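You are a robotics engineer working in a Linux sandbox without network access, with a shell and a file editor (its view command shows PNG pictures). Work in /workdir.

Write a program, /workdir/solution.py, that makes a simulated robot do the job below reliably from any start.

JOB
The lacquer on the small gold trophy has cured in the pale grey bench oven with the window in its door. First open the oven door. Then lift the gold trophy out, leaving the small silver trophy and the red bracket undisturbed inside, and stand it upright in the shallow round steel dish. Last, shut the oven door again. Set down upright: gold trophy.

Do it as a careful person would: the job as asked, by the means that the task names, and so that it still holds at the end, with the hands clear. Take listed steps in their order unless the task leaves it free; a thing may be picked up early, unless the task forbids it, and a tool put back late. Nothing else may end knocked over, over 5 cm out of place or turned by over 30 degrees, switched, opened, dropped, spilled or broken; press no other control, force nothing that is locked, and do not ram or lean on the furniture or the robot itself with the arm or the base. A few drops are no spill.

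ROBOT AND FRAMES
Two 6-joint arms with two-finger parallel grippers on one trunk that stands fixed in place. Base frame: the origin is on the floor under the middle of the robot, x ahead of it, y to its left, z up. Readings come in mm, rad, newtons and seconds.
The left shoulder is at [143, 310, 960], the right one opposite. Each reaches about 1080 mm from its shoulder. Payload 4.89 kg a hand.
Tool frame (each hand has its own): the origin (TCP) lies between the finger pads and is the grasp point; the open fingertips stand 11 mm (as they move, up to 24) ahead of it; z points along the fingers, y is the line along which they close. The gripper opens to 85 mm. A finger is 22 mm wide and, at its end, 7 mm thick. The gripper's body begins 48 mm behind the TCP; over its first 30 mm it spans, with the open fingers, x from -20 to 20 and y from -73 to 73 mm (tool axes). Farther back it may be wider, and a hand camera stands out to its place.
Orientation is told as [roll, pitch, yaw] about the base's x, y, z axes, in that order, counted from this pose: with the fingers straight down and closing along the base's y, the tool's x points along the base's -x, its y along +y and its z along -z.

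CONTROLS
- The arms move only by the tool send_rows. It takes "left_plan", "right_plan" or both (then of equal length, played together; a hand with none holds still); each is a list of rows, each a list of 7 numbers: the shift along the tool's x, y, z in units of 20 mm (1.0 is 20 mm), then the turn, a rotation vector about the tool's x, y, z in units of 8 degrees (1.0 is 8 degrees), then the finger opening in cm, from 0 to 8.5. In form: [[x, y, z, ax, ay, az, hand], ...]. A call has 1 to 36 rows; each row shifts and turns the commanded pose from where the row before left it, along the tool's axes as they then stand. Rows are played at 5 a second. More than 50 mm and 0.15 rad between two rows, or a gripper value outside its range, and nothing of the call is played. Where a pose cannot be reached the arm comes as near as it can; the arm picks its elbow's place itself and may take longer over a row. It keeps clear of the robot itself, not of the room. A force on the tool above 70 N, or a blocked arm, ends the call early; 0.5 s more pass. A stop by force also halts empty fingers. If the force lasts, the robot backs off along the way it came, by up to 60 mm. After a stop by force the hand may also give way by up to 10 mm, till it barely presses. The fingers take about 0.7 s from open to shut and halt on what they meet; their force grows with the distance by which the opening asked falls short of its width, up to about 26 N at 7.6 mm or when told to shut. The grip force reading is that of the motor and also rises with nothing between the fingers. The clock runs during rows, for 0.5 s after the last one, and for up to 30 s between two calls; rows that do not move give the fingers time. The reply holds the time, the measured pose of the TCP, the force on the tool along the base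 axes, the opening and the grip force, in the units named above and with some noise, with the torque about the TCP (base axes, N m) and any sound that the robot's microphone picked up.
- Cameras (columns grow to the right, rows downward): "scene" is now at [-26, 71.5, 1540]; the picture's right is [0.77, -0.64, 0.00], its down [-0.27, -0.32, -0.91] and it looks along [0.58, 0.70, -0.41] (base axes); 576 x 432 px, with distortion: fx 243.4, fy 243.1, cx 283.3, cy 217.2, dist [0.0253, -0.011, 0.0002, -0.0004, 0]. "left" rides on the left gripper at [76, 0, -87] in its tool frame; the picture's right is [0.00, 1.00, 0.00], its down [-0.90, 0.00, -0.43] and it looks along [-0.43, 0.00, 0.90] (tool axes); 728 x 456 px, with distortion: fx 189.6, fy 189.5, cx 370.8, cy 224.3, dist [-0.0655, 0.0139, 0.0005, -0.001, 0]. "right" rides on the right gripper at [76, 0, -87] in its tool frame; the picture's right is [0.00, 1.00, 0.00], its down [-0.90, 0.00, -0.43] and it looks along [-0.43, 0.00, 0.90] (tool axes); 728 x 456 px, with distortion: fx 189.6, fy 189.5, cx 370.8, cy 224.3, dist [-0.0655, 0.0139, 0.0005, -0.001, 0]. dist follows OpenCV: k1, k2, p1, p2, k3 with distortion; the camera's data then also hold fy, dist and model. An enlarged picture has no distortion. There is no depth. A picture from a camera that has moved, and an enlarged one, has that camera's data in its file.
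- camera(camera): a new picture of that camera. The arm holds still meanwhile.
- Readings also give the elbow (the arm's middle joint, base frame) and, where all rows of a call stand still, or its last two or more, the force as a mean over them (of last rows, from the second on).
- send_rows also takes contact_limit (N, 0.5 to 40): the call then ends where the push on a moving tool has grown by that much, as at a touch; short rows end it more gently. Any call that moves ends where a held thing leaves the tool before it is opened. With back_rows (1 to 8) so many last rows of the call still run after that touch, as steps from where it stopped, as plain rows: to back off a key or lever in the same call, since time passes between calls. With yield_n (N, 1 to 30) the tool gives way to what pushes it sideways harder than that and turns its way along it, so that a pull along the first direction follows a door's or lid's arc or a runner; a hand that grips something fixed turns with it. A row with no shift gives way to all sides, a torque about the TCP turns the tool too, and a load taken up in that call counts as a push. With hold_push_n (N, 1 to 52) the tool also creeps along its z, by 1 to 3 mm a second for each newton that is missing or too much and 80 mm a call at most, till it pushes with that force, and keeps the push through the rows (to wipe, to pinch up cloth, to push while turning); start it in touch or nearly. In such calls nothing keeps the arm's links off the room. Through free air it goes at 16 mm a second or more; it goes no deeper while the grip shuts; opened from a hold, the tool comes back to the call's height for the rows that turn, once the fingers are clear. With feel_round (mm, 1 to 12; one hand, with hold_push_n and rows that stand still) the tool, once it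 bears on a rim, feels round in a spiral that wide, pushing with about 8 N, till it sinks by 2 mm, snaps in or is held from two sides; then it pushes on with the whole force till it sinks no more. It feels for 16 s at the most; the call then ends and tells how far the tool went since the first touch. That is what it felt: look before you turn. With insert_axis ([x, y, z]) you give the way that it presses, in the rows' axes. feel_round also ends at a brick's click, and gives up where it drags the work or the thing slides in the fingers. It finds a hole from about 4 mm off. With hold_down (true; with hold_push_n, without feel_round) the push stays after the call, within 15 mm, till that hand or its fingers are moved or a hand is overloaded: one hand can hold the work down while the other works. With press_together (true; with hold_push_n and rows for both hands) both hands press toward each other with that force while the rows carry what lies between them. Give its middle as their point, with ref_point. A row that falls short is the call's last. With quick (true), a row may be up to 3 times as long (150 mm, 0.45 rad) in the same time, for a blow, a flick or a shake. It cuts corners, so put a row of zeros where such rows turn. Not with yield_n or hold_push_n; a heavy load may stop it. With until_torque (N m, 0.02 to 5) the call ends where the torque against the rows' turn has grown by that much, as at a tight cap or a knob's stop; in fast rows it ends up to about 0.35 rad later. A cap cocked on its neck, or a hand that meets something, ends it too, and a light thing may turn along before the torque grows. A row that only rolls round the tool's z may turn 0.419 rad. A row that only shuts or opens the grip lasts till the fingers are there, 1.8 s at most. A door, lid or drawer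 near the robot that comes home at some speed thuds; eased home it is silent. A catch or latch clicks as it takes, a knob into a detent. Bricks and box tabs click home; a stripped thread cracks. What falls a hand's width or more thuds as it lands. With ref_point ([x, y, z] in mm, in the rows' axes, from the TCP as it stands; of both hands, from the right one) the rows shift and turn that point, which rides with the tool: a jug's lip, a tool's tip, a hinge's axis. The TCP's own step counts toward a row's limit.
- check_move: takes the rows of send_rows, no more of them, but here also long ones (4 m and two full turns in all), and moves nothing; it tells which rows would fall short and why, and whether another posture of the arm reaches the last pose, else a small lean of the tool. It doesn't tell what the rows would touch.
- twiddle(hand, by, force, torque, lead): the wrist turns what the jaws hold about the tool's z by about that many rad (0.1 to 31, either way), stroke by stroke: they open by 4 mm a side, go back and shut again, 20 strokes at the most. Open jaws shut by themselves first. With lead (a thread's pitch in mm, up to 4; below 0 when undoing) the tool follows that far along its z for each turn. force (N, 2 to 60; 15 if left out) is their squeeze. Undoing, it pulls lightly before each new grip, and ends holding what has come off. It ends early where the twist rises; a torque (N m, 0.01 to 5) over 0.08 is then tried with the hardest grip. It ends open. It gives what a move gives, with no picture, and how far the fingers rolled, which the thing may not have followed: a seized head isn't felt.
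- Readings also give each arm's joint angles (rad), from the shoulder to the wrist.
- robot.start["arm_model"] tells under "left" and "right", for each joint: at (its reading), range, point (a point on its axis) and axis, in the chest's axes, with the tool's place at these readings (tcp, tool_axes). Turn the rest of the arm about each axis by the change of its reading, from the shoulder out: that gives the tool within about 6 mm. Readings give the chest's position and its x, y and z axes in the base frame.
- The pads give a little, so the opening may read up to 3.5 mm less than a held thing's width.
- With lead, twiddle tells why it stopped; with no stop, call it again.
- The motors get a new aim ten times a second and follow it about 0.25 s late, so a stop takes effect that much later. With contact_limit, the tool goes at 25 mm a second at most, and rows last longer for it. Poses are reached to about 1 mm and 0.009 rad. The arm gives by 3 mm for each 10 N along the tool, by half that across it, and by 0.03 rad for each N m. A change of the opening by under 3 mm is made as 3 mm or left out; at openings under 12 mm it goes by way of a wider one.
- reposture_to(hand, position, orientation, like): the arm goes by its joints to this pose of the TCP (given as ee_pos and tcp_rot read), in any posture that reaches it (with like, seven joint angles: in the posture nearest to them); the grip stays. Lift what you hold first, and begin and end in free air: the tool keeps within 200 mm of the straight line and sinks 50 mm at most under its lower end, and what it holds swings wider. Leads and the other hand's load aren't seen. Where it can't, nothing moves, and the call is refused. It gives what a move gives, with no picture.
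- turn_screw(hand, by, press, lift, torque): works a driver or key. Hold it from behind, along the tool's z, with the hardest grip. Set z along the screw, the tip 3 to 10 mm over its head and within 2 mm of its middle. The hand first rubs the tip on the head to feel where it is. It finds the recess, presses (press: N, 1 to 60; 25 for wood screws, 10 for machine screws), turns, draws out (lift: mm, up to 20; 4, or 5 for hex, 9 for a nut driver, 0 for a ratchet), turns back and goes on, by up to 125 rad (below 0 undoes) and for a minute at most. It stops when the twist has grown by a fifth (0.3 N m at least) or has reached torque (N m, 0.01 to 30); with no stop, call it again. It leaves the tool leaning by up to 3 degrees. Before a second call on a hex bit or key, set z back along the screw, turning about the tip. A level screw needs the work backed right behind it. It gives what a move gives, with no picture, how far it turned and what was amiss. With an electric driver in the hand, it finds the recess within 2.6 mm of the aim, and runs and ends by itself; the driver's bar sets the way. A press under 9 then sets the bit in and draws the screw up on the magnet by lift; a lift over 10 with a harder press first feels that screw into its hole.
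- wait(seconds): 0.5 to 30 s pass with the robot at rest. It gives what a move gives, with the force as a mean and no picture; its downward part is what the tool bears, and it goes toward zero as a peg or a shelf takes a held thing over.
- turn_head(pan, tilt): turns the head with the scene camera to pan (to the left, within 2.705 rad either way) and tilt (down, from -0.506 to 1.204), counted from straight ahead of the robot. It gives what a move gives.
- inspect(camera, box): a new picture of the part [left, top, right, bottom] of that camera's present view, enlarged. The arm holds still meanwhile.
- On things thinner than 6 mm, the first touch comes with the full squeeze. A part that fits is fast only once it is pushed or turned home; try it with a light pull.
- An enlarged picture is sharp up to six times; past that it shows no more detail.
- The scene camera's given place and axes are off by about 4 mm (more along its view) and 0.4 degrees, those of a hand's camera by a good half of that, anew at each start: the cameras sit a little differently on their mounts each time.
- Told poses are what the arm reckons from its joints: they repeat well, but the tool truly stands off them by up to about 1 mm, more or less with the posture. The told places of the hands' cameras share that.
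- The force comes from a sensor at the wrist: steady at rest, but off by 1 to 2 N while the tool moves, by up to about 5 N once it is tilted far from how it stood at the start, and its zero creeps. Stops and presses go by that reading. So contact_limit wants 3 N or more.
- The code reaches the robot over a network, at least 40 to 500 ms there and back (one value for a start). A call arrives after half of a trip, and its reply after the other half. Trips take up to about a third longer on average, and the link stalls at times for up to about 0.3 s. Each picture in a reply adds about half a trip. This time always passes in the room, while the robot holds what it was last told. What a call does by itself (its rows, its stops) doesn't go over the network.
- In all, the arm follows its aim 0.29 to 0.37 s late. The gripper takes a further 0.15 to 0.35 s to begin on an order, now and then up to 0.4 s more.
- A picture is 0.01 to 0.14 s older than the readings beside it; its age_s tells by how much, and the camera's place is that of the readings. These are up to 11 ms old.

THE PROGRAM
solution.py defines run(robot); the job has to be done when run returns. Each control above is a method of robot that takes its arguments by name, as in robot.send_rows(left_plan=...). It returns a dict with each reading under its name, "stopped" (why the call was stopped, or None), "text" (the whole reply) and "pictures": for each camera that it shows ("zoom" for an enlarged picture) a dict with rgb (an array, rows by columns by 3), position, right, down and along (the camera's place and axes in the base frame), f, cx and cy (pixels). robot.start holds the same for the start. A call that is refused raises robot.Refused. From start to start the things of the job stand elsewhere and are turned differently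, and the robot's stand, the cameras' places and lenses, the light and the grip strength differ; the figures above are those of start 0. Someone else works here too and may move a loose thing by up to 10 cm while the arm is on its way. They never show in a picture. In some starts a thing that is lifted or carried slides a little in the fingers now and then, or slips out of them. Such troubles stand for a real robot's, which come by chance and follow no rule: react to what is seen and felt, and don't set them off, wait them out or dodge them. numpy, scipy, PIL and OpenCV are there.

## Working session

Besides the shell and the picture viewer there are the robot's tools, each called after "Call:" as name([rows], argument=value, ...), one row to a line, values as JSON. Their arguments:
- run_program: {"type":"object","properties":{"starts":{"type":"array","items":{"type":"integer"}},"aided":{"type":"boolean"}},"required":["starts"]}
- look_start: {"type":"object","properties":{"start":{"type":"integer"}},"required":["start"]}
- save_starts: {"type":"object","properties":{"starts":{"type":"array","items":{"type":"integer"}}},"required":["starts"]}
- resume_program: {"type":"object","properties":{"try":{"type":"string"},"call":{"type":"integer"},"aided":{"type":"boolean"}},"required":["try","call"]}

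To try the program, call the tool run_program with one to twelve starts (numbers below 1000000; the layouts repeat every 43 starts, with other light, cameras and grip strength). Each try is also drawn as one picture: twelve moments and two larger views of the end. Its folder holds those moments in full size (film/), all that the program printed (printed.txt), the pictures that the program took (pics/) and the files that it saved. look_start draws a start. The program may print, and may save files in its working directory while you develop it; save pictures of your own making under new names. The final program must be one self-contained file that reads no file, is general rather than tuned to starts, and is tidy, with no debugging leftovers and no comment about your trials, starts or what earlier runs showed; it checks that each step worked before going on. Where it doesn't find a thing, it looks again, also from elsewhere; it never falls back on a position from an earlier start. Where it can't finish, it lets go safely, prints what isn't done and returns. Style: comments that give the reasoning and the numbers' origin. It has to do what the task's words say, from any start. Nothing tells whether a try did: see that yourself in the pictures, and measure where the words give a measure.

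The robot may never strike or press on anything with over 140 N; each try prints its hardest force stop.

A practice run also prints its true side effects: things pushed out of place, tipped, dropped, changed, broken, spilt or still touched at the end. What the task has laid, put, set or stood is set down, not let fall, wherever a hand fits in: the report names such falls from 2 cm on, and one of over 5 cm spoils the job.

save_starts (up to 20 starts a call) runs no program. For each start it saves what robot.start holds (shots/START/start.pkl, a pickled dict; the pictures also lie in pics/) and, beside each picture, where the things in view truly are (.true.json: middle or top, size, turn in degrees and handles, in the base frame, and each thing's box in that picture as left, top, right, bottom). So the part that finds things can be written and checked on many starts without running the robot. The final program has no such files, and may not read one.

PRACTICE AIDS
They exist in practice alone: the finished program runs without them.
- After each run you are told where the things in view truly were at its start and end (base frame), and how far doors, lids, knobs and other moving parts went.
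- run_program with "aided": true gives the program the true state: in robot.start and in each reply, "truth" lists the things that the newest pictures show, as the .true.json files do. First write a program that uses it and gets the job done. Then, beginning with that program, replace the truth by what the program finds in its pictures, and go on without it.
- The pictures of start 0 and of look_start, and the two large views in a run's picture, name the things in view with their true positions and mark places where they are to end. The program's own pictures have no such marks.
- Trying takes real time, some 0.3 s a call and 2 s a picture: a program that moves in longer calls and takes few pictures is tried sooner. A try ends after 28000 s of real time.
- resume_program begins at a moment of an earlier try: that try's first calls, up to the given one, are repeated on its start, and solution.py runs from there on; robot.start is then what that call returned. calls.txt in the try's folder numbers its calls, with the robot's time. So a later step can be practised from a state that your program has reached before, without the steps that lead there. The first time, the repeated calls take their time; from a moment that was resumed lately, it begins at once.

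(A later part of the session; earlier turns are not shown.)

View /workdir/runs/046_start41/film.png

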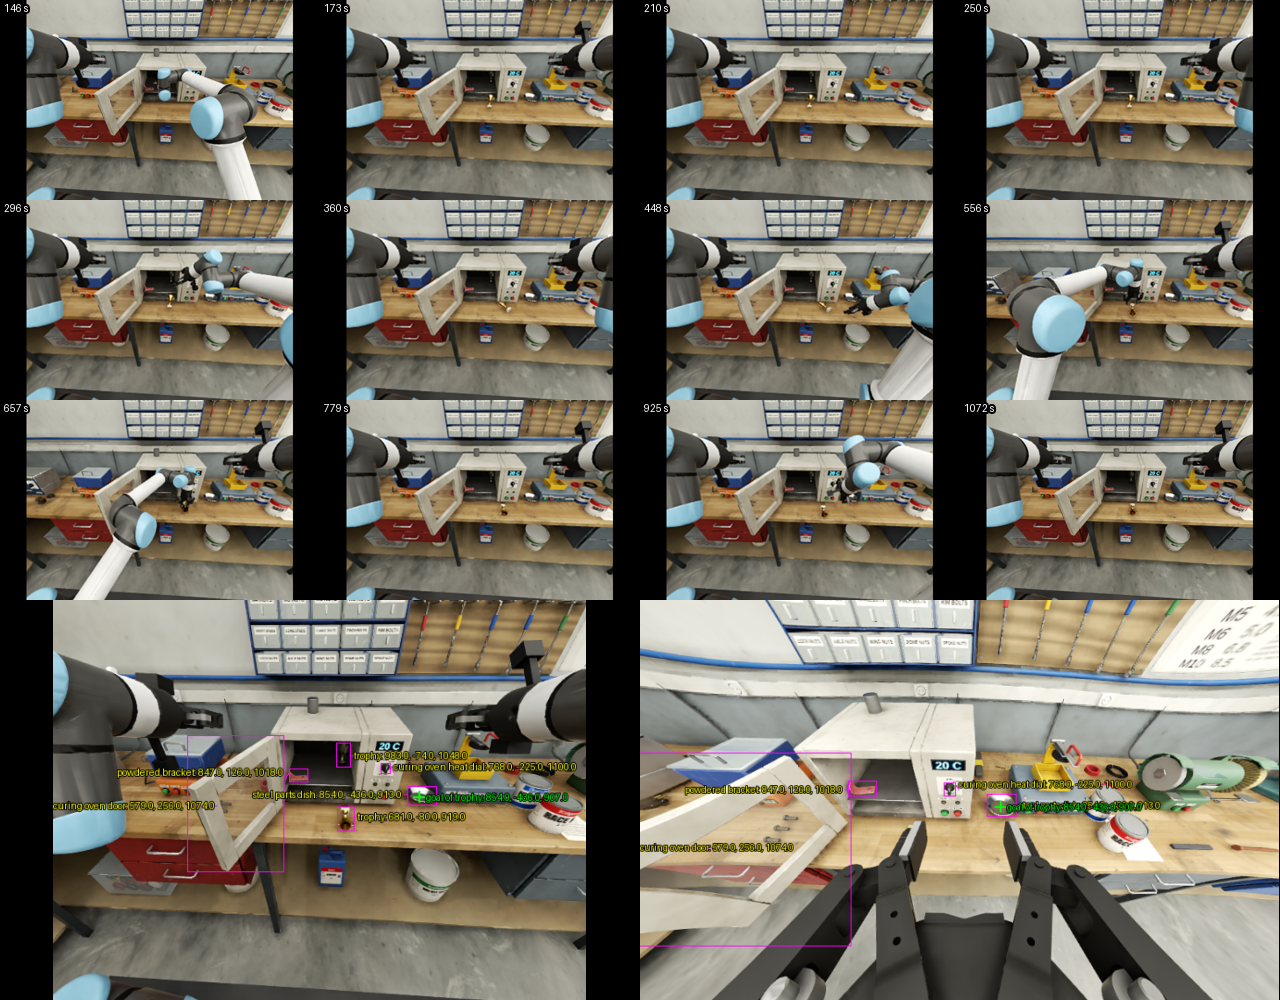

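```bash
cd /workdir; ls; ls dev; wc -l dev/src/*.py; cat dev/src/6_job.py
```

```text
__pycache__
dev
pics
runs
shots
solution.py
start0
a.txt
aided.py
b.txt
build.py
cam.py
chaos_drop.py
chaos_move.py
common.py
data.py
final_v1.py
fits.pkl
g1.py
g10.py
g11.py
g12.py
g13.py
g14.py
g15.py
g2.py
g3.py
g4.py
g5.py
g6.py
g7.py
g8.py
g9.py
h1.py
h10.py
h11.py
h12.py
h13.py
h2.py
h3.py
h4.py
h5.py
h6.py
h7.py
h8.py
h9.py
keep_solution.py
kin.py
layouts.json
layouts.py
lg.sh
lib0.py
logged.py
m1.py
m2.py
m3.py
mk_resume.py
model0.py
mont.py
mounts.pkl
nd.py
off.py
ortho.py
ov.py
p1.py
p2.py
p3.py
p4.py
r1.py
r2.py
r3.py
r4.py
r5.py
r6.py
sheet.py
sheet0.png
sheet1.png
sheet2.png
sol.py
src
src_old
src_v1
study1.py
t1.py
t10.py
t11.py
t2.py
t3.py
t4.py
t5.py
t6.py
t7.py
t8.py
t9.py
tab.py
v.png
vis.py
vz.py
x1.py
x10.py
x11.py
x2.py
x3.py
x4.py
x5.py
x6.py
x7.py
x8.py
x9.py
   202 dev/src/1_kin.py
   236 dev/src/2_room.py
   529 dev/src/3_plan.py
   536 dev/src/4_sight.py
   253 dev/src/5_body.py
   444 dev/src/6_job.py
  2200 total


# ---------------------------------------------------------------------------
# The job
# ---------------------------------------------------------------------------

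WIDE_OPEN = DOOR_STOP - np.radians(1)
AT_CATCH = 0.08  # the door's angle within which its catch pulls

# What to enlarge, in the oven's frame; the fingers in the tool's.
OVEN_FRONT = box_corners((-10, -530, -10), (30, 20, 350))
OVEN_INSIDE = box_corners((45, -335, 85), (280, -25, 215))
DOOR_SWEEP = box_corners((-380, -380, 0), (30, 150, 340))
FINGERS = box_corners((-15, -60, -55), (15, 60, 15))

# Places for a hand's camera in the oven's frame, each with a roll.  Two views
# rolled against each other show how the camera truly sits on the hand.
EYES_SHUT = [((-330, -60, 330), 1.3), ((-300, -260, 300), -1.3)]
EYES_OPEN = [("left", (-200, -170, 240), 1.3), ("left", (-230, -60, 290), -1.3),
             ("right", (-200, -330, 280), 1.3), ("right", (-230, -210, 300), -1.3)]
EYES_NEARER = [("left", (-90, -80, 270), 0), ("right", (-90, -280, 270), 0), ("right", (-140, -180, 180), 0)]
BOTH_SIDES = [(-140, 120, 210), (-140, -120, 210)]  # from a thing on the bench


def round_about(point, reach):
    return point + box_corners([-reach] * 3, [reach] * 3)


def stretch_of_bench(y, half):
    """An area, and the corners of the space above it.  Behind it stand the oven and other people's things."""
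    return ((BENCH_EDGE, 220), (y - half, y + half)), box_corners((BENCH_EDGE, y - half, 0), (200, y + half, 60))


class Job(Worker):
    def __init__(self, robot):
        super().__init__(robot)
        self.finger_views, self.oven_views = [], []  # all that tell about the oven's place and the cameras' mounts
        self.gold_views = []  # those that show the gold trophy where it is now
        self.confirmed = False  # a full search has found it just where the one before did
        self.dish_place = None  # where the dish stood, if it had to make way for the door

    # -- the oven ------------------------------------------------------------

    def refit_oven(self, reaches):
        return fit_oven(self.room, self.mounts, self.oven_views, self.finger_views, reaches) > 0.5

    def find_oven(self):
        for hand, arm in self.arms.items():
            position, axes = arm.measured()
            box = self.body.box_round(hand, position + FINGERS @ axes.T)
            self.finger_views.append((self.enlarge(hand, box), position, axes))
        for pan in (None, 0.0, 0.8, -0.8):
            if pan is not None:
                self.body.turn_head(pan, 0.5)
            self.room.origin, self.room.yaw = np.zeros(3), 0.0
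            whole = [0, 0, *self.body.cameras["scene"].size.tolist()]
            place = spot_oven(self.behind_arms(self.enlarge("scene", whole)))
            if place is not None:
                self.room.origin, self.room.yaw = place[:3], place[3]
                self.oven_views = [self.look("scene", OVEN_FRONT)]
                if self.refit_oven((20, 12, 7, 5)):
                    return
        raise Trouble("the oven was not found")

    def study_oven(self):
        """Measure the oven closely, with the hand that is to open it."""
        hand = self.best_swing(WIDE_OPEN).posture.hand
        for eye, roll in EYES_SHUT:
            seeing = self.move_eye([hand, OTHER[hand]], eye, (20, -255, 170), roll)
            if seeing:
                self.oven_views.append(self.look(seeing, OVEN_FRONT))
        if not self.refit_oven((14, 9, 6, 4)):
            raise Trouble("the close views do not show the oven where the head saw it")

    # -- the door ------------------------------------------------------------

    def best_swing(self, goal):
        options = swings(self.at_home(), goal)
        if not options:
            raise Trouble("the door's handle is out of reach")
        return options[0]

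    def swing_door(self, swing):
        """Take the handle, swing the door as planned, let go, and look how it stands."""
        arm = self.take(swing.posture)
        arm.grip(HANDLE_OPENING)
        self.go(arm, swing.poses[0])
        self.follow_dish([self.look("scene", round_about(self.room.dish, 160))], self.room.gold)
        if not self.dish_in_way() and 6 < arm.grip(0) < 14:  # the bar is 10 mm thick
            clicks = self.body.clicks
            path = respace(swing.poses, np.interp(swing.angles, [0.03, 0.15], [2.5, 20]))
            caught = self.room.handle_angle(path[1:, :3]) < AT_CATCH
            # The catch takes up to 40 N; elsewhere the door runs freely unless something is in its way.
            arrived = all(arm.follow(poses, None if at_catch else 30) for poses, at_catch in stretches(path, caught))
            if arrived and swing.angles[-1] == 0 and self.body.clicks == clicks:
                push = np.r_[turn_z(self.room.yaw) @ (14, 0, 0), 0, 0, 0]  # the arm gives by 3 mm for each 10 N
                arm.follow(straight(path[-1], path[-1] + push, 1)[1:], contact_limit=40)
                arm.follow(path[-1:])
            self.room.door = max(self.room.handle_angle(arm.measured()[0]), 0.0)
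        arm.grip(HANDLE_OPENING)
        self.park(arm)
        self.look_at_door()

    def look_at_door(self):
        """The hand knows best where it left the door, unless the head sees that it did not stay there."""
        box = self.body.box_round("scene", self.room.to_base(DOOR_SWEEP))
        seen = spot_door(self.behind_arms(self.enlarge("scene", box)))
        if seen is not None and abs(seen - self.room.door) > 0.025:
            self.room.door = seen

    def open_door(self):
        for _ in range(3):
            self.make_way()
            swing = self.best_swing(WIDE_OPEN)
            if swing.angles[-1] - self.room.door < 0.15:
                break
            self.swing_door(swing)
            if self.room.door > WIDE_OPEN - 0.15:
                break
        if self.room.door < 0.9:
            raise Trouble("the door did not open far enough")

    def shut_door(self):
        for _ in range(4):
            if self.room.door < 0.012:  # from 0.02 on the catch draws it home
                return
            self.make_way()
            gold = self.room.gold
            if gold is not None and not gold.on_shelf and in_sweep(gold.middle, TROPHY_HEIGHT / 2, self.room.door):
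                raise Trouble("the gold trophy is in the door's way")
            self.swing_door(self.best_swing(0.0))
        raise Trouble("the door did not shut")

    # -- the dish, where it stands in the door's way ---------------------------

    def dish_in_way(self):
        return in_sweep(self.room.dish, DISH_RADIUS + 2, DOOR_STOP)  # the door's lower edge is below the rim

    def push_dish(self, y):
        """Push the dish along the bench to y, with the trophy if that is in it, and look where it got to."""
        dish, loaded = self.room.dish, self.in_dish()
        shift = np.array([0, y - dish[1], 0])
        push = plan_push(self.at_home(), shift)
        if push is None:
            raise Trouble("no hand has room to push the dish")
        arm = self.take(push.posture)
        arm.grip(PUSH_OPENING)
        way = self.go(arm, push.start, until=110)
        seen = self.follow_dish([self.look(arm.hand, round_about(dish, 160))], self.room.gold)
        if seen and np.linalg.norm(self.room.dish - dish) < 12:
            start, end = np.add([push.start, push.end], np.r_[turn_z(self.room.yaw) @ (self.room.dish - dish), 0, 0, 0])
            self.go(arm, start, way)
            arm.follow(straight(start, end, 5)[1:], contact_limit=12)  # it slides at a few newtons
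            shift += self.room.to_oven(arm.position) - self.room.to_oven(end[:3])  # less, if the hand was stopped
            arm.follow(straight(arm.pose(), arm.pose() - np.r_[25 * leaning(end[3], np.pi / 2), 0, 0, 0], 10)[1:])
            self.room.dish = self.room.dish + shift
            if loaded:
                self.room.gold = Trophy(self.room.gold.foot + shift)
        if loaded:
            self.check_stood(arm)
            if not self.in_dish():
                self.move_trophy()
        else:
            self.find_dish()

    def make_way(self):
        for _ in range(4):
            if not self.dish_in_way():
                return
            if self.dish_place is None:
                self.dish_place = self.room.dish
            self.push_dish(-np.sqrt((DOOR_WIDTH + DISH_RADIUS + 15) ** 2 - self.room.dish[0] ** 2))
        raise Trouble("the dish could not be pushed out of the door's way")

    def put_dish_back(self):
        for _ in range(4):
            if self.dish_place is None or np.linalg.norm(self.room.dish - self.dish_place) < 30:  # 50 are allowed
                return
            self.push_dish(self.dish_place[1])
        raise Trouble("the dish could not be pushed back to where it stood")

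    # -- finding the loose things ----------------------------------------------

    def survey(self):
        """Find the things on the shelf.  False if the gold trophy is not among them."""
        views = []
        for eyes in (EYES_OPEN, EYES_NEARER):
            for hand, eye, roll in eyes:
                if self.move_eye([hand], eye, (120, -200, 160), roll):
                    self.oven_views.append(self.look(hand, OVEN_FRONT))
                    views.append(self.look(hand, OVEN_INSIDE))
            self.park_both()
            views.append(self.look("scene", OVEN_FRONT))
            self.oven_views.append(views[-1])
            self.refit_oven((9, 6, 4))
            gold, silver, bracket = spot_shelf(views, self.room)
            if all(thing is not None for thing in (gold, silver, bracket)):
                break
        if silver is None or bracket is None:
            raise Trouble("the silver trophy or the bracket cannot be seen, so the hand could not keep clear of it")
        self.room.silver, self.room.bracket = silver, bracket
        if gold is not None:
            self.room.gold, self.gold_views = gold, hidden_by(silver, views)
        return gold is not None

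    def search_bench(self, y):
        """Look for the gold trophy on the bench round y, roughly and then closely.  False if it is not there."""
        area, corners = stretch_of_bench(y, 200)
        views = self.look_round(corners, [(-170, 110, 300), (-170, -110, 300)])
        guess, plainness = spot_gold(views, replace(self.room, gold=None, dish=None), area, 0)
        if plainness < FAINT:
            return False
        self.room.gold = guess
        views += self.look_round(round_about(guess.middle, 80), BOTH_SIDES)
        gold, plainness = fit_trophy(views, guess, (15, 15, 25), 0.6)  # it may lean on something
        if gold.axis[2] > 0.97:
            gold, plainness = fit_trophy(views, Trophy(gold.foot), (5, 5, 3), 0)
        self.room.gold, self.gold_views = gold, views
        return plainness > PLAIN

    def find_gold(self):
        """Find the gold trophy anew, beginning where it was last."""
        last = self.room.gold
        searches = [self.survey] + [partial(self.search_bench, y) for y in (-180, -520, -860)]
        if last is not None and not last.on_shelf:
            searches.insert(0, partial(self.search_bench, last.middle[1]))
        if not any(search() for search in searches):
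            self.room.gold = None
            raise Trouble("the gold trophy is neither in the oven nor on the bench")

    def find_dish(self):
        for offsets in ([], [(-200, 0, 380)]):
            for y in (-600, 0, -1150):  # beside the oven, before it, and farther along
                area, corners = stretch_of_bench(y, 330)
                dish = spot_dish(hidden_by(self.room.gold, self.look_round(corners, offsets)), area)
                if dish is not None:
                    self.room.dish = dish
                    return
        raise Trouble("the steel dish was not found")

    def follow_dish(self, views, trophy):
        """Note the dish's place anew if these views show it; someone may have moved it by up to 100 mm."""
        dish = spot_dish(hidden_by(trophy, views), self.room.dish[:2, None] + (-125, 125))
        if dish is not None:
            self.room.dish = dish
        return dish is not None

    # -- moving the trophy -------------------------------------------------------

    def check_others(self, arm):
        """Before the hand enters the oven: are the things that it is to pass still where they were?"""
        silver, bracket = self.room.silver, self.room.bracket
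        views = hidden_by(self.room.gold, [self.look(arm.hand, OVEN_INSIDE)])
        moved = is_gone(views, silver, golden=False) or bracket_is_gone(*hidden_by(silver, views), bracket)
        if moved and not self.confirmed:
            raise Trouble("the silver trophy or the bracket is no longer where it was")

    def check_gold(self, arm):
        """Look at the trophy from the approaching hand; better its place, or find that it was moved."""
        gold = self.room.gold
        views = hidden_by(self.room.silver, [self.look(arm.hand, round_about(gold.middle, 110))])
        scope, lean = ((1, 1, 0), 0) if gold.stands else ((1, 1, 0.3), 0.1)
        seen, plainness = fit_trophy(views, gold, 12 * np.array(scope), lean)
        if plainness > PLAIN:
            # One view tells well where across the picture it is, and less well how far.
            shift, sight = seen.middle - gold.middle, unit(gold.middle - views[0].eye)
            moved = np.linalg.norm(np.cross(shift, sight)) > 5 or abs(shift @ sight) > 10
        elif is_gone(views, gold):
            moved = True
        else:  # its place is hidden, but it may show somewhere else
            seen, plainness = spot_gold(views, replace(self.room, gold=None, dish=None),
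                                        gold.middle[:2, None] + (-140, 140), SHELF * gold.on_shelf)
            moved = plainness > PLAIN and np.linalg.norm(seen.middle - gold.middle) > 15
        if not moved:
            self.gold_views += views
            self.room.gold, _ = fit_trophy(self.gold_views, gold, 4 * np.array(scope), lean / 2)
        elif not self.confirmed:  # one view does not outweigh two full searches
            raise Trouble("the gold trophy is no longer where it was")

    def check_hold(self, arm, points=np.zeros((0, 3))):
        """Look how the trophy sits in the hand.  Returns the views, which also show these points."""
        points = np.r_[points, round_about(self.room.to_oven(arm.position), 90)]
        views = [self.look(camera, points) for camera in (arm.hand, "scene")]
        swing = 0.6 if self.room.gold.stands else 1.5  # one that was taken lying may come to hang
        hold, plainness = fit_hold(views, self.room, arm.taken, arm.pose(), swing)
        if plainness > PLAIN:
            arm.hold = hold
        return views

    def held(self, arm):
        """The trophy where the hand has it."""
        (foot,), (axis,) = in_hand(arm.hold)
        position, axes = arm.measured()
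        return Trophy(self.room.to_oven(position + axes @ foot), turn_z(-self.room.yaw) @ axes @ axis)

    def pick_up(self, arm, plan):
        """Go to the grasp in stages, looking again after each, and lift the trophy."""
        arm.grip(plan.grasp.opening)
        way = plan.way_in
        for distance in (230, 120, 55, 0):
            way = self.go(arm, grasp_poses(self.room, plan.grasp, self.room.gold)[0], way, distance)
            if distance == 230 and self.room.gold.on_shelf:
                self.check_others(arm)
            if distance:
                self.check_gold(arm)
        if not LEAST_GRIP < arm.grip(0) < 52:
            arm.grip(plan.grasp.opening)
            raise Trouble("the fingers did not close on the gold trophy")
        arm.taken = arm.hold = plan.grasp
        self.drive(arm, straight(arm.pose(), raised(self.now(), arm.hold, arm.pose(), self.room.gold.on_shelf), 3))
        if not self.room.gold.stands:
            self.check_hold(arm)

    def carry(self, arm, place, way):
        """Bring the trophy just above a place, looking on the way.  Returns the place, for the dish may move."""
        to_dish = place.foot is self.room.dish
        for distance in (140, 0, 0, 0):
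            aim, room = set_down_pose(self.now(), arm.hold, place)
            if room < LEAST_ROOM:
                raise Trouble("the hand cannot put the trophy there as it holds it now")
            way = self.go(arm, raised(self.now(), arm.hold, aim, place.on_shelf), way, distance)
            if to_dish or not distance:
                views = self.check_hold(arm, round_about(place.foot, 150 * to_dish))
                if to_dish and self.follow_dish(views, self.held(arm)):
                    place = Trophy(self.room.dish)
            if not distance and lengths(set_down_pose(self.now(), arm.hold, place)[0] - aim) < 15:
                break
        return place

    def lower(self, arm, end, depth):
        """Go down to a pose and on by up to depth, till something bears the trophy.  False if nothing does."""
        hanging = arm.lifting_force()
        near, deepest = end + [0, 0, 8, 0, 0, 0], end - [0, 0, depth, 0, 0, 0]
        path = np.r_[straight(arm.pose(), near, 5), straight(near, deepest, 1 + depth / 100)]
        # The force is up to 2 N off while the tool moves, so the lightest stop may be a false
        # one.  It counts if most of the trophy's 2.3 N are off the hand; else a firmer touch tells.
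        if not self.follow(arm, path[1:], contact_limit=3) and arm.lifting_force() - hanging > 1.5:
            return True
        return not self.follow(arm, path[path[:, 2] < arm.position[2]], contact_limit=5)

    def release(self, arm, stands):
        """Open the fingers as far as there is room for them."""
        held = self.held(arm)
        self.room.gold, arm.hold = Trophy(held.foot) if stands else held, None
        openings = np.arange(LET_GO_WIDTH, 85, 4)
        rooms = self.now().clearance(arm.posture, np.tile(arm.pose(), (len(openings), 1)), openings)
        arm.grip(openings[rooms.argmax()])

    def put_down(self, arm, place, way=None):
        """Carry the trophy to a place, set it down by touch, and let go."""
        for _ in range(3):
            place, way = self.carry(arm, place, way), None
            hover, end = arm.pose(), set_down_pose(self.now(), arm.hold, place)[0]
            if self.lower(arm, end, depth=16) and arm.position[2] - end[2] < 14:  # any higher, it is on the rim
                return self.release(arm, place.stands)
            self.follow(arm, straight(arm.pose(), hover, 8)[1:])
        raise Trouble("the trophy does not come to rest where it should")

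    def put_aside(self, arm):
        """Be rid of the trophy without dropping it: in a free place, or failing that right below."""
        places = [place for place in free_places(self.now()) if set_down_pose(self.now(), arm.hold, place)[1] > 4]
        for place in places[:3]:
            if arm.hold:
                with suppress(Trouble):
                    self.put_down(arm, place)
        if arm.hold:
            self.lower(arm, arm.pose() - [0, 0, 10, 0, 0, 0], depth=max(self.held(arm).foot[2], 0) + 10)
            self.release(arm, self.held(arm).axis[2] > 0.97)

    def let_go(self):
        for arm in self.arms.values():
            if arm.hold:
                self.put_aside(arm)

    def check_stood(self, arm):
        """Draw the hand back and look whether the trophy is as it was put, and where the dish is."""
        gold, home = self.room.gold, home_pose(arm.posture)
        points = round_about(gold.middle, 100)
        way = self.go(arm, home, until=np.linalg.norm(home[:3] - arm.position) - 110)
        views = [self.look(arm.hand, points)]
        self.go(arm, home, way)
        self.park(arm)
        views.append(self.look("scene", points))
        seen, plainness = fit_trophy(views, gold, (14, 14, 5), 0.4)
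        if gold.on_shelf or not gold.stands or plainness < PLAIN or seen.axis[2] < 0.985:
            self.find_gold()
        else:
            self.room.gold, self.gold_views = fit_trophy(views, Trophy(seen.foot), (5, 5, 3), 0)[0], views
        if not gold.on_shelf and not self.follow_dish(views, self.room.gold):
            self.find_dish()

    def in_dish(self):
        """Whether the gold trophy stands on the dish's floor with all of its block."""
        gold = self.room.gold
        return gold is not None and gold.stands and np.linalg.norm(gold.foot - self.room.dish) < DISH_FLOOR_RADIUS - 13

    def move_trophy(self):
        self.find_gold()
        self.find_dish()
        for _ in range(10):
            plan = plan_fetch(self.at_home())
            if plan is None:
                raise Trouble("no hand can reach the gold trophy without disturbing something")
            before = self.room.gold
            try:
                arm = self.take(plan.grasp.posture)
                self.pick_up(arm, plan)
                self.put_down(arm, plan.place, plan.way_out)
                self.check_stood(arm)
            except Trouble as trouble:
                print(f"Looking again: {trouble}.")
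                self.let_go()
                self.find_gold()
                self.find_dish()
            if self.in_dish():
                return
            self.confirmed = np.linalg.norm(self.room.gold.middle - before.middle) < 5
        raise Trouble("too many tries went wrong")

    # -- all of it -----------------------------------------------------------

    def attempt(self, aim, *steps):
        """Do steps in turn; if one fails, tell what is not done and why."""
        try:
            for step in steps:
                step()
        except Trouble as trouble:
            print(f"NOT DONE: {aim}, because {trouble}.")
            return False
        return True

    def run(self):
        if not self.attempt("the whole job", self.raise_arms, self.find_oven, self.study_oven, self.find_dish):
            return
        opened = self.attempt("opening the door and moving the trophy", self.open_door)
        moved = opened and self.attempt("standing the gold trophy in the dish", self.move_trophy)
        shut = self.attempt("shutting the door", self.let_go, self.shut_door)
        tidy = self.attempt("putting the dish back", self.put_dish_back)
        if self.attempt("clearing the hands", self.park_both) and moved and shut and tidy:
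            print("Done: the gold trophy stands in the dish and the oven is shut.")


def run(robot):
    Job(robot).run()
```

```bash
cd /workdir; cat dev/src/3_plan.py
```

```text
# ---------------------------------------------------------------------------
# Paths.  A path is an array of poses; gaps is a function as Room.gaps of poses.
# ---------------------------------------------------------------------------

POSE_SCALE = np.array([1, 1, 1, 220, 220, 140.0])  # how far a turn by 1 rad moves the hand's parts
LEAST_ROOM = 0.3  # no path is taken that has less


def lengths(steps):
    return np.linalg.norm(steps * POSE_SCALE, axis=-1)


def straight(start, goal, step):
    return np.linspace(start, goal, int(lengths(goal - start) / step) + 2)


def respace(path, steps):
    """The same path with its poses apart by about steps, given for each old pose."""
    steps = np.broadcast_to(steps, len(path))
    count = np.r_[0, np.cumsum(lengths(np.diff(path, axis=0)) * (1 / steps[1:] + 1 / steps[:-1]) / 2)]
    marks = np.linspace(0, count[-1], int(count[-1]) + 3)
    return np.array([np.interp(marks, count, column) for column in path.T]).T


def stretches(path, marked):
    """Cut a path where marked, given for each step, changes.  Yields the steps' ends and their mark."""
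    for steps in np.split(np.arange(len(marked)), np.flatnonzero(np.diff(marked)) + 1):
        yield path[steps + 1], marked[steps[0]]


def free_steps(gaps, lines, floor):
    """How many poses of each line have at least floor of room, counted from its beginning."""
    free = gaps(lines.reshape(-1, 6)).min(1).reshape(lines.shape[:2]) >= floor
    return np.cumprod(free, axis=1).sum(1)


def least_room(gaps, path):
    return gaps(respace(path, 3.0)).min()


def is_free(gaps, start, goal, floor):
    line = straight(start, goal, 8)
    return all(gaps(poses).min() >= floor for poses in (line[::6], line))  # a coarse test settles most


def explore(gaps, start, goal, floor, rounds):
    """A rough path with at least floor of room, from two random trees, or None."""
    def branch(tree, node):
        return [] if node < 0 else branch(tree, parents[tree][node]) + [nodes[tree][node]]

    nodes, parents, tried = [start[None], goal[None]], [[-1], [-1]], set()
    margin = np.array([250, 250, 200, 0.7, 0.5, 0.5])
    low, high = np.minimum(start, goal) - margin, np.maximum(start, goal) + margin
    for turn in range(rounds):
        tree = turn % 2
        own, other = nodes[tree], nodes[1 - tree]
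        index = cKDTree(own * POSE_SCALE)
        apart, nearest = index.query(other[-300:] * POSE_SCALE)
        pairs = np.c_[nearest, np.arange(len(other))[-300:]][np.argsort(apart), ::1 - 2 * tree]
        for a, b in [pair for pair in map(tuple, pairs) if pair not in tried][:3]:
            tried.add((a, b))
            if is_free(gaps, nodes[0][a], nodes[1][b], floor):
                return np.array(branch(0, a) + branch(1, b)[::-1])
        # Aims lie anywhere, or near the tree, where a narrow way is found sooner.
        near = own[RANDOM.integers(len(own), size=100)]
        aims = np.r_[RANDOM.uniform(low, high, (30, 6)), near + RANDOM.normal(0, 40, near.shape) / POSE_SCALE]
        roots = index.query(aims * POSE_SCALE)[1]
        steps = aims - own[roots]
        steps *= (RANDOM.uniform(2, 12, len(aims)) / lengths(steps))[:, None]
        lines = own[roots, None] + np.arange(1, 6)[:, None] * steps[:, None]
        reached = free_steps(gaps, lines, floor)
        grown = np.flatnonzero(reached)
        nodes[tree] = np.r_[own, lines[grown, reached[grown] - 1]]
        parents[tree] += list(roots[grown])
    return None


def shorten(gaps, path, floor):
    """Leave out the corners that a straight line can skip."""
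    kept = [0]
    while kept[-1] < len(path) - 1:
        ends = range(len(path) - 1, kept[-1] + 1, -1)
        kept.append(next((k for k in ends if is_free(gaps, path[kept[-1]], path[k], floor)), kept[-1] + 1))
    return path[kept]


def relax(gaps, path, rounds):
    """Pull a path taut while all that is near pushes it away (Newton's method).

    The push grows with the fourth power of nearness: in the open the path keeps
    some 40 mm off, and in a narrow place it takes the middle.
    """
    def nearness(gap):
        """The cost of a gap with its slope and bend; inside a thing it goes on as a parabola."""
        distance, depth = np.maximum(gap, 0) + 6, np.maximum(-gap, 0)
        cost = 0.08 * (40 / distance) ** 4
        slope, bend = -4 * cost / distance, 20 * cost / distance ** 2
        return cost - slope * depth + bend * depth ** 2 / 2, slope - bend * depth, bend

    def energy(path):
        return (lengths(np.diff(path, axis=0)) ** 2 / spans).sum() / 2 + shares @ nearness(gaps(path[1:-1]))[0].sum(1)

    path = respace(path, 10.0)
    most = 2 * len(path) + 20
    for _ in range(rounds):
        path = respace(path, np.clip(gaps(path).min(1), 7, 30))
        inner, count = path[1:-1], len(path) - 2
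        if count > most:  # it is caught in something and only gets longer
            break
        steps = np.diff(path, axis=0) * POSE_SCALE
        spans = np.linalg.norm(steps, axis=1) + 1e-6
        shares = (spans[1:] + spans[:-1]) / 2
        nudges = np.r_[np.zeros((1, 6)), np.diag(0.5 / POSE_SCALE)]
        probed = gaps((inner + nudges[:, None]).reshape(-1, 6)).reshape(7, count, -1)
        slopes = np.clip((probed[1:] - probed[0]) / 0.5, -8, 8)  # a joint's angle may jump
        _, push, stiffness = (term * shares[:, None] for term in nearness(probed[0]))
        headings = steps / spans[:, None]
        gradient = np.einsum("inm,nm->ni", slopes, push) + headings[:-1] - headings[1:]
        blocks = np.einsum("inm,jnm,nm->nij", slopes, slopes, stiffness)
        along = headings[:-1] + headings[1:]  # poses must not slide along the path, past a narrow place
        blocks += along[:, :, None] * along[:, None] * (1 + 10 * np.einsum("nii->n", blocks))[:, None, None]
        pull = np.repeat(1 / spans, 6)
        bands = [pull[6:] + pull[:-6] + 1e-4, -pull[6:-6], -pull[6:-6]]
        hessian = sparse.block_diag(blocks) + sparse.diags(bands, [0, 6, -6], (6 * count,) * 2)
        shift = -spsolve(hessian.tocsc(), gradient.ravel()).reshape(count, 6)
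        shift *= np.minimum(1, 30 / (np.linalg.norm(shift, axis=1, keepdims=True) + 1e-9))
        shift = np.pad(shift / POSE_SCALE, ((1, 1), (0, 0)))
        better = min((path + size * shift for size in (1.5, 0.6, 0.2, 0.05, 0)), key=energy)
        path, moved = better, lengths(better - path).max()
        if moved < 0.1:
            break
    return path


def find_path(gaps, start, goal, hint=None):
    """A smooth path with much room, its poses the closer the less room they have; or None.

    hint: a path that led nearly from start to goal before.
    """
    def rough_paths():
        if hint is not None:
            yield np.r_[[start], hint[1:-1], [goal]]
        # Searching among slightly shrunken obstacles widens the narrow ways; relax restores the room.
        for floor, rounds in ((8, 60), (0, 100), (-4, 200), (-7, 200), (-4, 300)):
            floor = min(floor, ends - 4)
            rough = explore(gaps, start, goal, floor, rounds)
            if rough is not None:
                yield shorten(gaps, rough, floor)

    ends = gaps(np.array([start, goal])).min()
    best, best_room = None, min(LEAST_ROOM, ends - 1)
    for rough in rough_paths():
        path = relax(gaps, rough, rounds=50)
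        room = least_room(gaps, path)
        if room > best_room:
            best, best_room = path, room
        if room > min(0.6 * ends, ends - 1, 7):
            break
    return None if best is None else respace(best, np.clip(1.2 * gaps(best).min(1), 5, 30))


def evolve(merit, low, high, first=600, rounds=14):
    """The best values between low and high for merit, and their merit."""
    low, high = np.array(low, float), np.array(high, float)
    values = RANDOM.uniform(low, high, (first, len(low)))
    merits = merit(values)
    for spread in np.geomspace(0.12, 0.004, rounds):
        best = np.argsort(-merits)[:14]
        values, merits = values[best], merits[best]
        # Differences between good values lead along the narrow valleys.
        a, b, c = values[RANDOM.integers(len(values), size=(3, 140))]
        young = a + RANDOM.normal(0, 0.6, (140, 1)) * (b - c) + RANDOM.normal(0, spread, a.shape) * (high - low)
        young = np.clip(young, low, high)
        values, merits = np.r_[values, young], np.r_[merits, merit(young)]
    return values[merits.argmax()], merits.max()


def comfort(room):
    """What so much room is worth: much at first, little beyond a finger's width."""
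    return np.where(room > 0, -30 / (np.abs(room) + 2), -15 + 7.5 * room)


# ---------------------------------------------------------------------------
# Taking the gold trophy and putting it down
# ---------------------------------------------------------------------------

POSTURES = [Posture(hand, back, over) for back in (False, True) for hand in SIDE for over in (True, False)]
FORWARD_POSTURES = POSTURES[:4]
GRIP_WIDTH = 40.0  # about where the fingers stand on the trophy
LEAST_GRIP = 12.0  # any narrower, they do not have it
LET_GO_WIDTH = 54.0  # a little wider than its rim

# The angles are those of a pose, in the trophy's own frame.  height: above its
# foot, where the tool's axis meets the trophy's.  short: how far the TCP stays
# short of that point.  opening: of the fingers on the way in.
Grasp = namedtuple("Grasp", "posture yaw pitch roll height short opening")

# place: the trophy as it is to be put down.  way_in: from the arm's home to the
# grasp.  way_out: from just above the grasp to just above the place.  room: the
# least on either way.
Plan = namedtuple("Plan", "grasp place way_in way_out room")


def home_pose(posture):
    position, axes, _ = forward(posture.hand, home_joints(posture))
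    return poses_of(posture, position[None], axes[None])[0]


def grasp_poses(room, grasp, trophy):
    """The poses in which a grasp holds a trophy; the fields of grasp may be arrays."""
    yaw, pitch, roll, height, short = np.reshape(np.broadcast_arrays(*grasp[1:6]), (5, -1))
    own = tool_axes(grasp.posture, np.c_[np.zeros((len(yaw), 3)), yaw, pitch, roll])
    axes = turn_z(room.yaw) @ trophy.axes @ own
    position = room.to_base(trophy.foot + height[:, None] * trophy.axis) - short[:, None] * axes[..., 2]
    return np.c_[position, room.yaw + yaw, pitch, roll] if trophy.stands else poses_of(grasp.posture, position, axes)


def in_hand(grasp):
    """The feet and axes of held trophies in the tool's frame; the fields of grasp may be arrays."""
    pitch, roll, height, short = np.reshape(np.broadcast_arrays(*grasp[2:6]), (4, -1))
    axes = tool_axes(grasp.posture, np.c_[np.zeros((len(pitch), 4)), pitch, roll])[:, 2]
    return short[:, None] * UP - height[:, None] * axes, axes


def load_of(grasp):
    """The held trophy as balls in the tool's frame."""
    held = Trophy(*(part[0] for part in in_hand(grasp)))
    return np.c_[held.foot + TROPHY_BALLS[:, :3] @ held.axes.T, TROPHY_BALLS[:, 3]]


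def insecurity(grasp, stands):
    """What speaks against a grasp, in the units of comfort.

    The pads should cover the cone well and close square to it.  They are 22 mm
    wide and end 21 mm beyond the TCP.  A standing trophy hangs best from high
    up; a lying one is taken deep and near its centre of weight, or it would swing.
    """
    tilt = np.abs(grasp.roll - np.pi * np.round(grasp.roll / np.pi))
    upper_pad = grasp.height + RIM_RADIUS * np.sin(tilt)
    balance = np.maximum(78 - grasp.height, 0) / 45 if stands else (grasp.height - 60) / 14
    return ((np.maximum(grasp.short - 3, 0) / (12 if stands else 6)) ** 3 + (tilt / 0.14) ** 2
            + (np.maximum(upper_pad - 92, 0) / 12) ** 4 + balance ** 2)


def best_grasp(room, posture, place=None):
    """The best grasp of the gold trophy in a posture, and its merit.

    With a place, the same hold must be able to put the trophy there.
    """
    emptied = replace(room, gold=None)

    def merit(values):
        grasp = Grasp(posture, *values.T[:6])
        poses = grasp_poses(room, grasp, room.gold)
        worth = comfort(np.minimum(room.clearance(posture, poses, grasp.opening),
                                   emptied.clearance(posture, poses, GRIP_WIDTH)))
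        if place is not None:
            there = grasp_poses(room, grasp._replace(yaw=values[:, 6]), place)
            worth += comfort(emptied.clearance(posture, there, LET_GO_WIDTH + 6))
        return worth - insecurity(grasp, room.gold.stands)

    pitches = (-0.45, 0.8) if room.gold.stands else (-1.3, 1.3)
    found = []
    for roll in (0, np.pi, -np.pi):  # the camera may be above or below the hand
        values, worth = evolve(merit, [-1.35, pitches[0], roll - 0.3, 25, -4, GRIP_WIDTH, -1.4],
                               [1.35, pitches[1], roll + 0.3, 110, 31, 85, 1.4])
        found.append((Grasp(posture, *values[:6]), worth))
    return max(found, key=lambda pair: pair[1])


def set_down_pose(room, grasp, place):
    """The pose with the most room in which this hold puts the trophy in a place, and that room."""
    yaws = np.arange(-1.5, 1.5, 0.03)
    poses = grasp_poses(room, grasp._replace(yaw=yaws), place)
    rooms = replace(room, gold=None).clearance(grasp.posture, poses, LET_GO_WIDTH)
    best = np.argmax(np.minimum(rooms, 30) - 2 * np.abs(yaws))
    return poses[best], rooms[best]


def free_places(room):
    """Where the gold trophy could be put down for a while, the handiest first.

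    One that stands in the oven may go nearer to the shelf's front.  On the bench,
    one that has fallen may also be laid down again, turned another way.
    """
    places = [Trophy(foot) for foot in grid([-70], range(-560, -100, 90), [0])]
    if not room.gold.stands:
        places += [Trophy(place.foot + LYING_FOOT * UP - TROPHY_HEIGHT / 2 * axis * (1, 1, 0), axis)
                   for place in places for axis in leaning(np.arange(4) * np.pi / 2, LYING_TILT)]
    elif room.gold.on_shelf:
        places += [Trophy(foot) for foot in grid(range(60, 230, 20), range(-290, -60, 20), [SHELF])]
    above = np.array([[place.foot + height * place.axis + 25 * UP for height in (20, 60, 80)] for place in places])
    free = replace(room, gold=None).distance(room.to_base(above)).min(1)
    ease = [min(gap, 60) - (0.25 * place.foot[0] if place.on_shelf else 30) for gap, place in zip(free, places)]
    return [places[k] for k in np.argsort(ease)[::-1] if free[k] > 36]


def resting_places(room, grasp):
    """Places that this hold can reach and from which another grasp leads to the dish, the good ones first."""
    tested, poor = [room.gold], []
    for place in free_places(room):
        if any(np.linalg.norm(place.foot - other.foot) < 45 for other in tested):
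            continue
        room_there = set_down_pose(room, grasp, place)[1]
        if room_there > 3:
            tested.append(place)
            there = replace(room, gold=place)
            onward = max(best_grasp(there, posture, Trophy(room.dish))[1] for posture in FORWARD_POSTURES)
            merit = comfort(room_there) + onward
            if merit > -7:
                yield place
            elif merit > -20:
                poor.append((merit, place))
    yield from (place for _, place in sorted(poor, key=lambda pair: -pair[0]))


def grasp_options(room):
    """Ways to move the trophy, best first: a grasp and the places to which it could bring it."""
    def searched(posture, place):
        found = best_grasp(room, posture, place)
        if -60 < found[1] < -4:  # near the limit it pays to search longer
            found = max([found] + [best_grasp(room, posture, place) for _ in range(3)], key=lambda pair: pair[1])
        return found

    def usable(options):
        for grasp, _, direct in sorted(options, key=lambda option: -option[1]):
            if room.clearance(grasp.posture, grasp_poses(room, grasp, room.gold), grasp.opening)[0] > LEAST_ROOM:
                if not direct:
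                    yield grasp, resting_places(room, grasp)
                elif set_down_pose(room, grasp, dish)[1] > 3:
                    yield grasp, [dish]

    dish = Trophy(room.dish)
    options = [(*searched(posture, dish), True) for posture in FORWARD_POSTURES]
    good = -5 if room.gold.stands else -9  # fingertips that take a lying trophy are always near the bench
    yield from usable([option for option in options if option[1] > good])
    options = [option for option in options if option[1] <= good]
    # Taking it twice is slower and gives more chances to go wrong, so it must gain something.
    for posture in POSTURES:
        grasp, merit = searched(posture, None)
        options.append((grasp, merit - 3 - 0.7 * posture.back, False))
    yield from usable(options)


def carry_gaps(room, grasp):
    """Gaps for a hand that holds the trophy.

    Some more, which never close, keep the trophy upright, low over the bench and
    away from its edge.  If it slips then, it does not fall far, and on its foot.
    """
    emptied, load, (_, (axis,)) = replace(room, gold=None), load_of(grasp), in_hand(grasp)

    def gaps(poses):
        axes = tool_axes(grasp.posture, poses)
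        centres, radii = poses[:, None, :3] + load[:, :3] @ axes.transpose(0, 2, 1), load[:, 3]
        x, y, z = np.moveaxis(room.to_oven(centres), -1, 0)
        to_room = replace(emptied, dish=None).distance(centres) - radii
        to_dish = 2.5 * (dish_distance((x, y, z), room.dish) - radii)  # the rim's height is well known: pass it closely
        height, inward, lean = (z - radii).min(1), x.mean(1) - BENCH_EDGE, (axes @ axis)[:, :2]
        urges = np.c_[1.0 - height / 130, 1.8 - height / 18, inward / 80 - 0.6, 0.5 + lean / 0.05, 0.5 - lean / 0.05]
        return np.c_[emptied.gaps(grasp.posture, poses, GRIP_WIDTH), np.minimum(to_room, to_dish),
                     10 + 10 * np.exp(np.minimum(urges, 3))]

    return gaps


def raised(room, grasp, pose, on_shelf):
    """A pose that holds the trophy clear of its support: by a little in the oven, else above the dish's rim."""
    rise = 8 if on_shelf else DISH_HEIGHT + 5
    above, gaps = pose + [0, 0, rise, 0, 0, 0], carry_gaps(room, grasp)
    if gaps(above[None]).min() > 9:
        return above
    scope = np.r_[[0.6 * rise] * 3, [0.02] * 3]
    return above + evolve(lambda shifts: np.minimum(gaps(above + shifts).min(1), 9) - 0.1 * lengths(shifts),
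                          -scope, scope, 100, 5)[0]


def plans(room):
    """Plans to bring the gold trophy to the dish, or a step nearer to that."""
    for grasp, places in grasp_options(room):
        gaps_in, gaps_out = partial(room.gaps, grasp.posture, opening=grasp.opening), carry_gaps(room, grasp)
        pose = grasp_poses(room, grasp, room.gold)[0]
        lifted = raised(room, grasp, pose, room.gold.on_shelf)
        way_in = find_path(gaps_in, home_pose(grasp.posture), pose)
        if way_in is None or gaps_out(lifted[None]).min() < LEAST_ROOM:
            continue
        for place in islice(places, 6):
            hover = raised(room, grasp, set_down_pose(room, grasp, place)[0], place.on_shelf)
            way_out = find_path(gaps_out, lifted, hover)
            if way_out is not None:
                room_in, room_out = least_room(gaps_in, way_in), least_room(gaps_out, way_out)
                yield Plan(grasp, place, way_in, way_out, min(room_in, room_out))
                if room_out > room_in:  # then another place would gain nothing
                    break


def plan_fetch(room):
    """The first plan with more room than the pictures are off, else the roomiest; None if there is none."""
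    narrow = []
    for _ in range(2):  # the search is a random one, so it may do better a second time
        for plan in plans(room):
            if plan.room > 2.5:
                return plan
            narrow.append(plan)
    return max(narrow, key=lambda plan: plan.room, default=None)


def lookout(room, posture, eye, target, roll, opening):
    """A roomy pose that has the hand's camera near eye with target in its view, or None."""
    def poses(changes):
        eyes = room.to_base(eye + changes[:, :3])
        ahead = room.to_base(target) - eyes
        angles = np.c_[np.arctan2(ahead[:, 1], ahead[:, 0]), np.arctan2(-ahead[:, 2], np.hypot(*ahead.T[:2])),
                       np.full(len(eyes), roll)] + changes[:, 3:]
        return np.c_[eyes - tool_axes(posture, np.c_[eyes, angles]) @ CAMERA_PLACE, angles]

    def merit(changes):
        return np.minimum(room.clearance(posture, poses(changes), opening), 35) - 0.1 * lengths(changes)

    freedom = np.array([120, 120, 70, 0.35, 0.35, 0.6])
    pose = poses(evolve(merit, -freedom, freedom, 300, 6)[0][None])
    return pose[0] if room.clearance(posture, pose, opening)[0] > 15 else None


# ---------------------------------------------------------------------------
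# The door
# ---------------------------------------------------------------------------

HANDLE_OPENING = 30.0  # 10 mm on each side of the bar, and a finger still fits between bar and door
HANDLE_MIDDLE = 182.0

# poses: where the hand holds the bar at each of the door's angles.
Swing = namedtuple("Swing", "posture angles poses merit")


def swing_for(room, posture, pitch, angles):
    """The best way for one hand to hold the bar over these angles, as far as it can.

    The round bar turns freely in the pads, so the hand's yaw is free at each
    angle; dynamic programming picks the smooth course with the most room.
    """
    yaws = room.yaw + np.arange(-2.6, 1.3, 0.06)
    poses = np.zeros((len(angles), len(yaws), 6))
    poses[..., :3] = room.to_base([turn_z(-angle) @ HANDLE + HANDLE_MIDDLE * UP for angle in angles])[:, None]
    poses[..., 3], poses[..., 4] = yaws, pitch
    swinging = replace(room, door=np.repeat(angles, len(yaws)), handle_held=True)
    rooms = swinging.clearance(posture, poses.reshape(-1, 6), HANDLE_OPENING).reshape(poses.shape[:2])
    worth = np.where(rooms > 3, comfort(rooms) - pitch, -np.inf)  # a level hand pulls best
    jump = np.abs(np.subtract.outer(np.arange(len(yaws)), np.arange(len(yaws))))
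    toll = np.where(jump <= 2, 0.15 * jump ** 2, np.inf)
    total, links = worth[0], []
    for row in worth[1:]:
        options = total - toll
        if not np.isfinite(options.max(1) + row).any():
            break
        links.append(options.argmax(1))
        total = options.max(1) + row
    if not np.isfinite(total).any():
        return Swing(posture, angles[:0], poses[:0, 0], -np.inf)
    course = [total.argmax()]
    for link in links[::-1]:
        course.insert(0, link[course[0]])
    poses = poses[range(len(course)), course]
    for _ in range(3):  # round off the steps from yaw to yaw
        poses[1:-1, 3] = (poses[:-2, 3] + 2 * poses[1:-1, 3] + poses[2:, 3]) / 4
    return Swing(posture, angles[:len(course)], poses, total.max() / len(course))


def swings(room, goal):
    """The ways to swing the door toward the angle goal, the farthest and roomiest first."""
    angles = np.linspace(room.door, goal, int(abs(goal - room.door) / 0.04) + 2)
    found = [swing_for(room, posture, pitch, angles)
             for posture in FORWARD_POSTURES for pitch in (0.0, 0.3, 0.6, 0.9)]
    # A change of posture takes a little time, so the arm's first one wins a tie.
    return sorted((swing for swing in found if len(swing.angles) > 1),
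                  key=lambda swing: -0.3 * len(swing.angles) - swing.merit + 0.3 * swing.posture.over)


def in_sweep(middle, radius, door):
    """Whether the door meets a round thing on the bench between shut and this angle."""
    along, _, _ = turn_z(door) @ middle
    return middle[0] < 27 and along > -radius and np.hypot(*middle[:2]) < DOOR_WIDTH + radius


# ---------------------------------------------------------------------------
# The dish, where it stands in the door's way
# ---------------------------------------------------------------------------

# Two spread fingertips keep the round dish between them as they push, so that it
# neither strays nor turns.  They touch its rim 47 mm short of its middle, and the
# side of a finger that does so is some 5 mm ahead of the fingertip's middle.
PUSH_OPENING, PUSH_STANDOFF = 80.0, 52.0

# start: a pose just short of the dish.  end: the pose in which it has been pushed.
Push = namedtuple("Push", "posture start end merit")


def push_for(room, posture, shift):
    """The roomiest way for one hand to push the dish by shift, given in the oven's frame."""
    shift = turn_z(room.yaw) @ shift
    heading, cleared = np.arctan2(shift[1], shift[0]), replace(room, dish=None, gold=None)

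    def poses(angles, short, share):
        yaw, pitch, _ = angles.T
        tips = room.to_base(room.dish * (1, 1, 0)) + share * shift - (PUSH_STANDOFF + short) * leaning(yaw, np.pi / 2)
        tips[:, 2] += 8 + 11 * np.cos(pitch)  # a finger is 22 mm wide; its lower corner stays 8 mm above the bench
        return np.c_[tips - finger_tip(PUSH_OPENING) * leaning(yaw, np.pi / 2 + pitch), angles]

    def merit(angles):
        gaps = [room.gaps(posture, poses(angles, 21, 0), PUSH_OPENING)]
        gaps += [cleared.gaps(posture, poses(angles, 0, share), PUSH_OPENING) for share in np.linspace(0, 1, 5)]
        gaps = np.min(gaps, axis=0)
        gaps[:, :FINGER_BALLS] *= 4  # the fingers are meant to be near bench and dish
        return comfort(gaps.min(1)) - 4 * (angles[:, 0] - heading) ** 2

    found = [evolve(merit, [heading - 0.4, 0.5, roll - 0.02], [heading + 0.4, 1.4, roll + 0.02], 100, 4)
             for roll in (0, np.pi, -np.pi)]
    angles, worth = max(found, key=lambda pair: pair[1])
    return Push(posture, poses(angles[None], 21, 0)[0], poses(angles[None], 0, 1)[0], worth)


def plan_push(room, shift):
    """The best push for which there is room and a way to its start, or None."""
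    pushes = sorted((push_for(room, posture, shift) for posture in FORWARD_POSTURES), key=lambda push: -push.merit)
    for push in pushes:
        gaps = partial(room.gaps, push.posture, opening=PUSH_OPENING)
        if push.merit > -6 and find_path(gaps, home_pose(push.posture), push.start) is not None:
            return push
    return None
```

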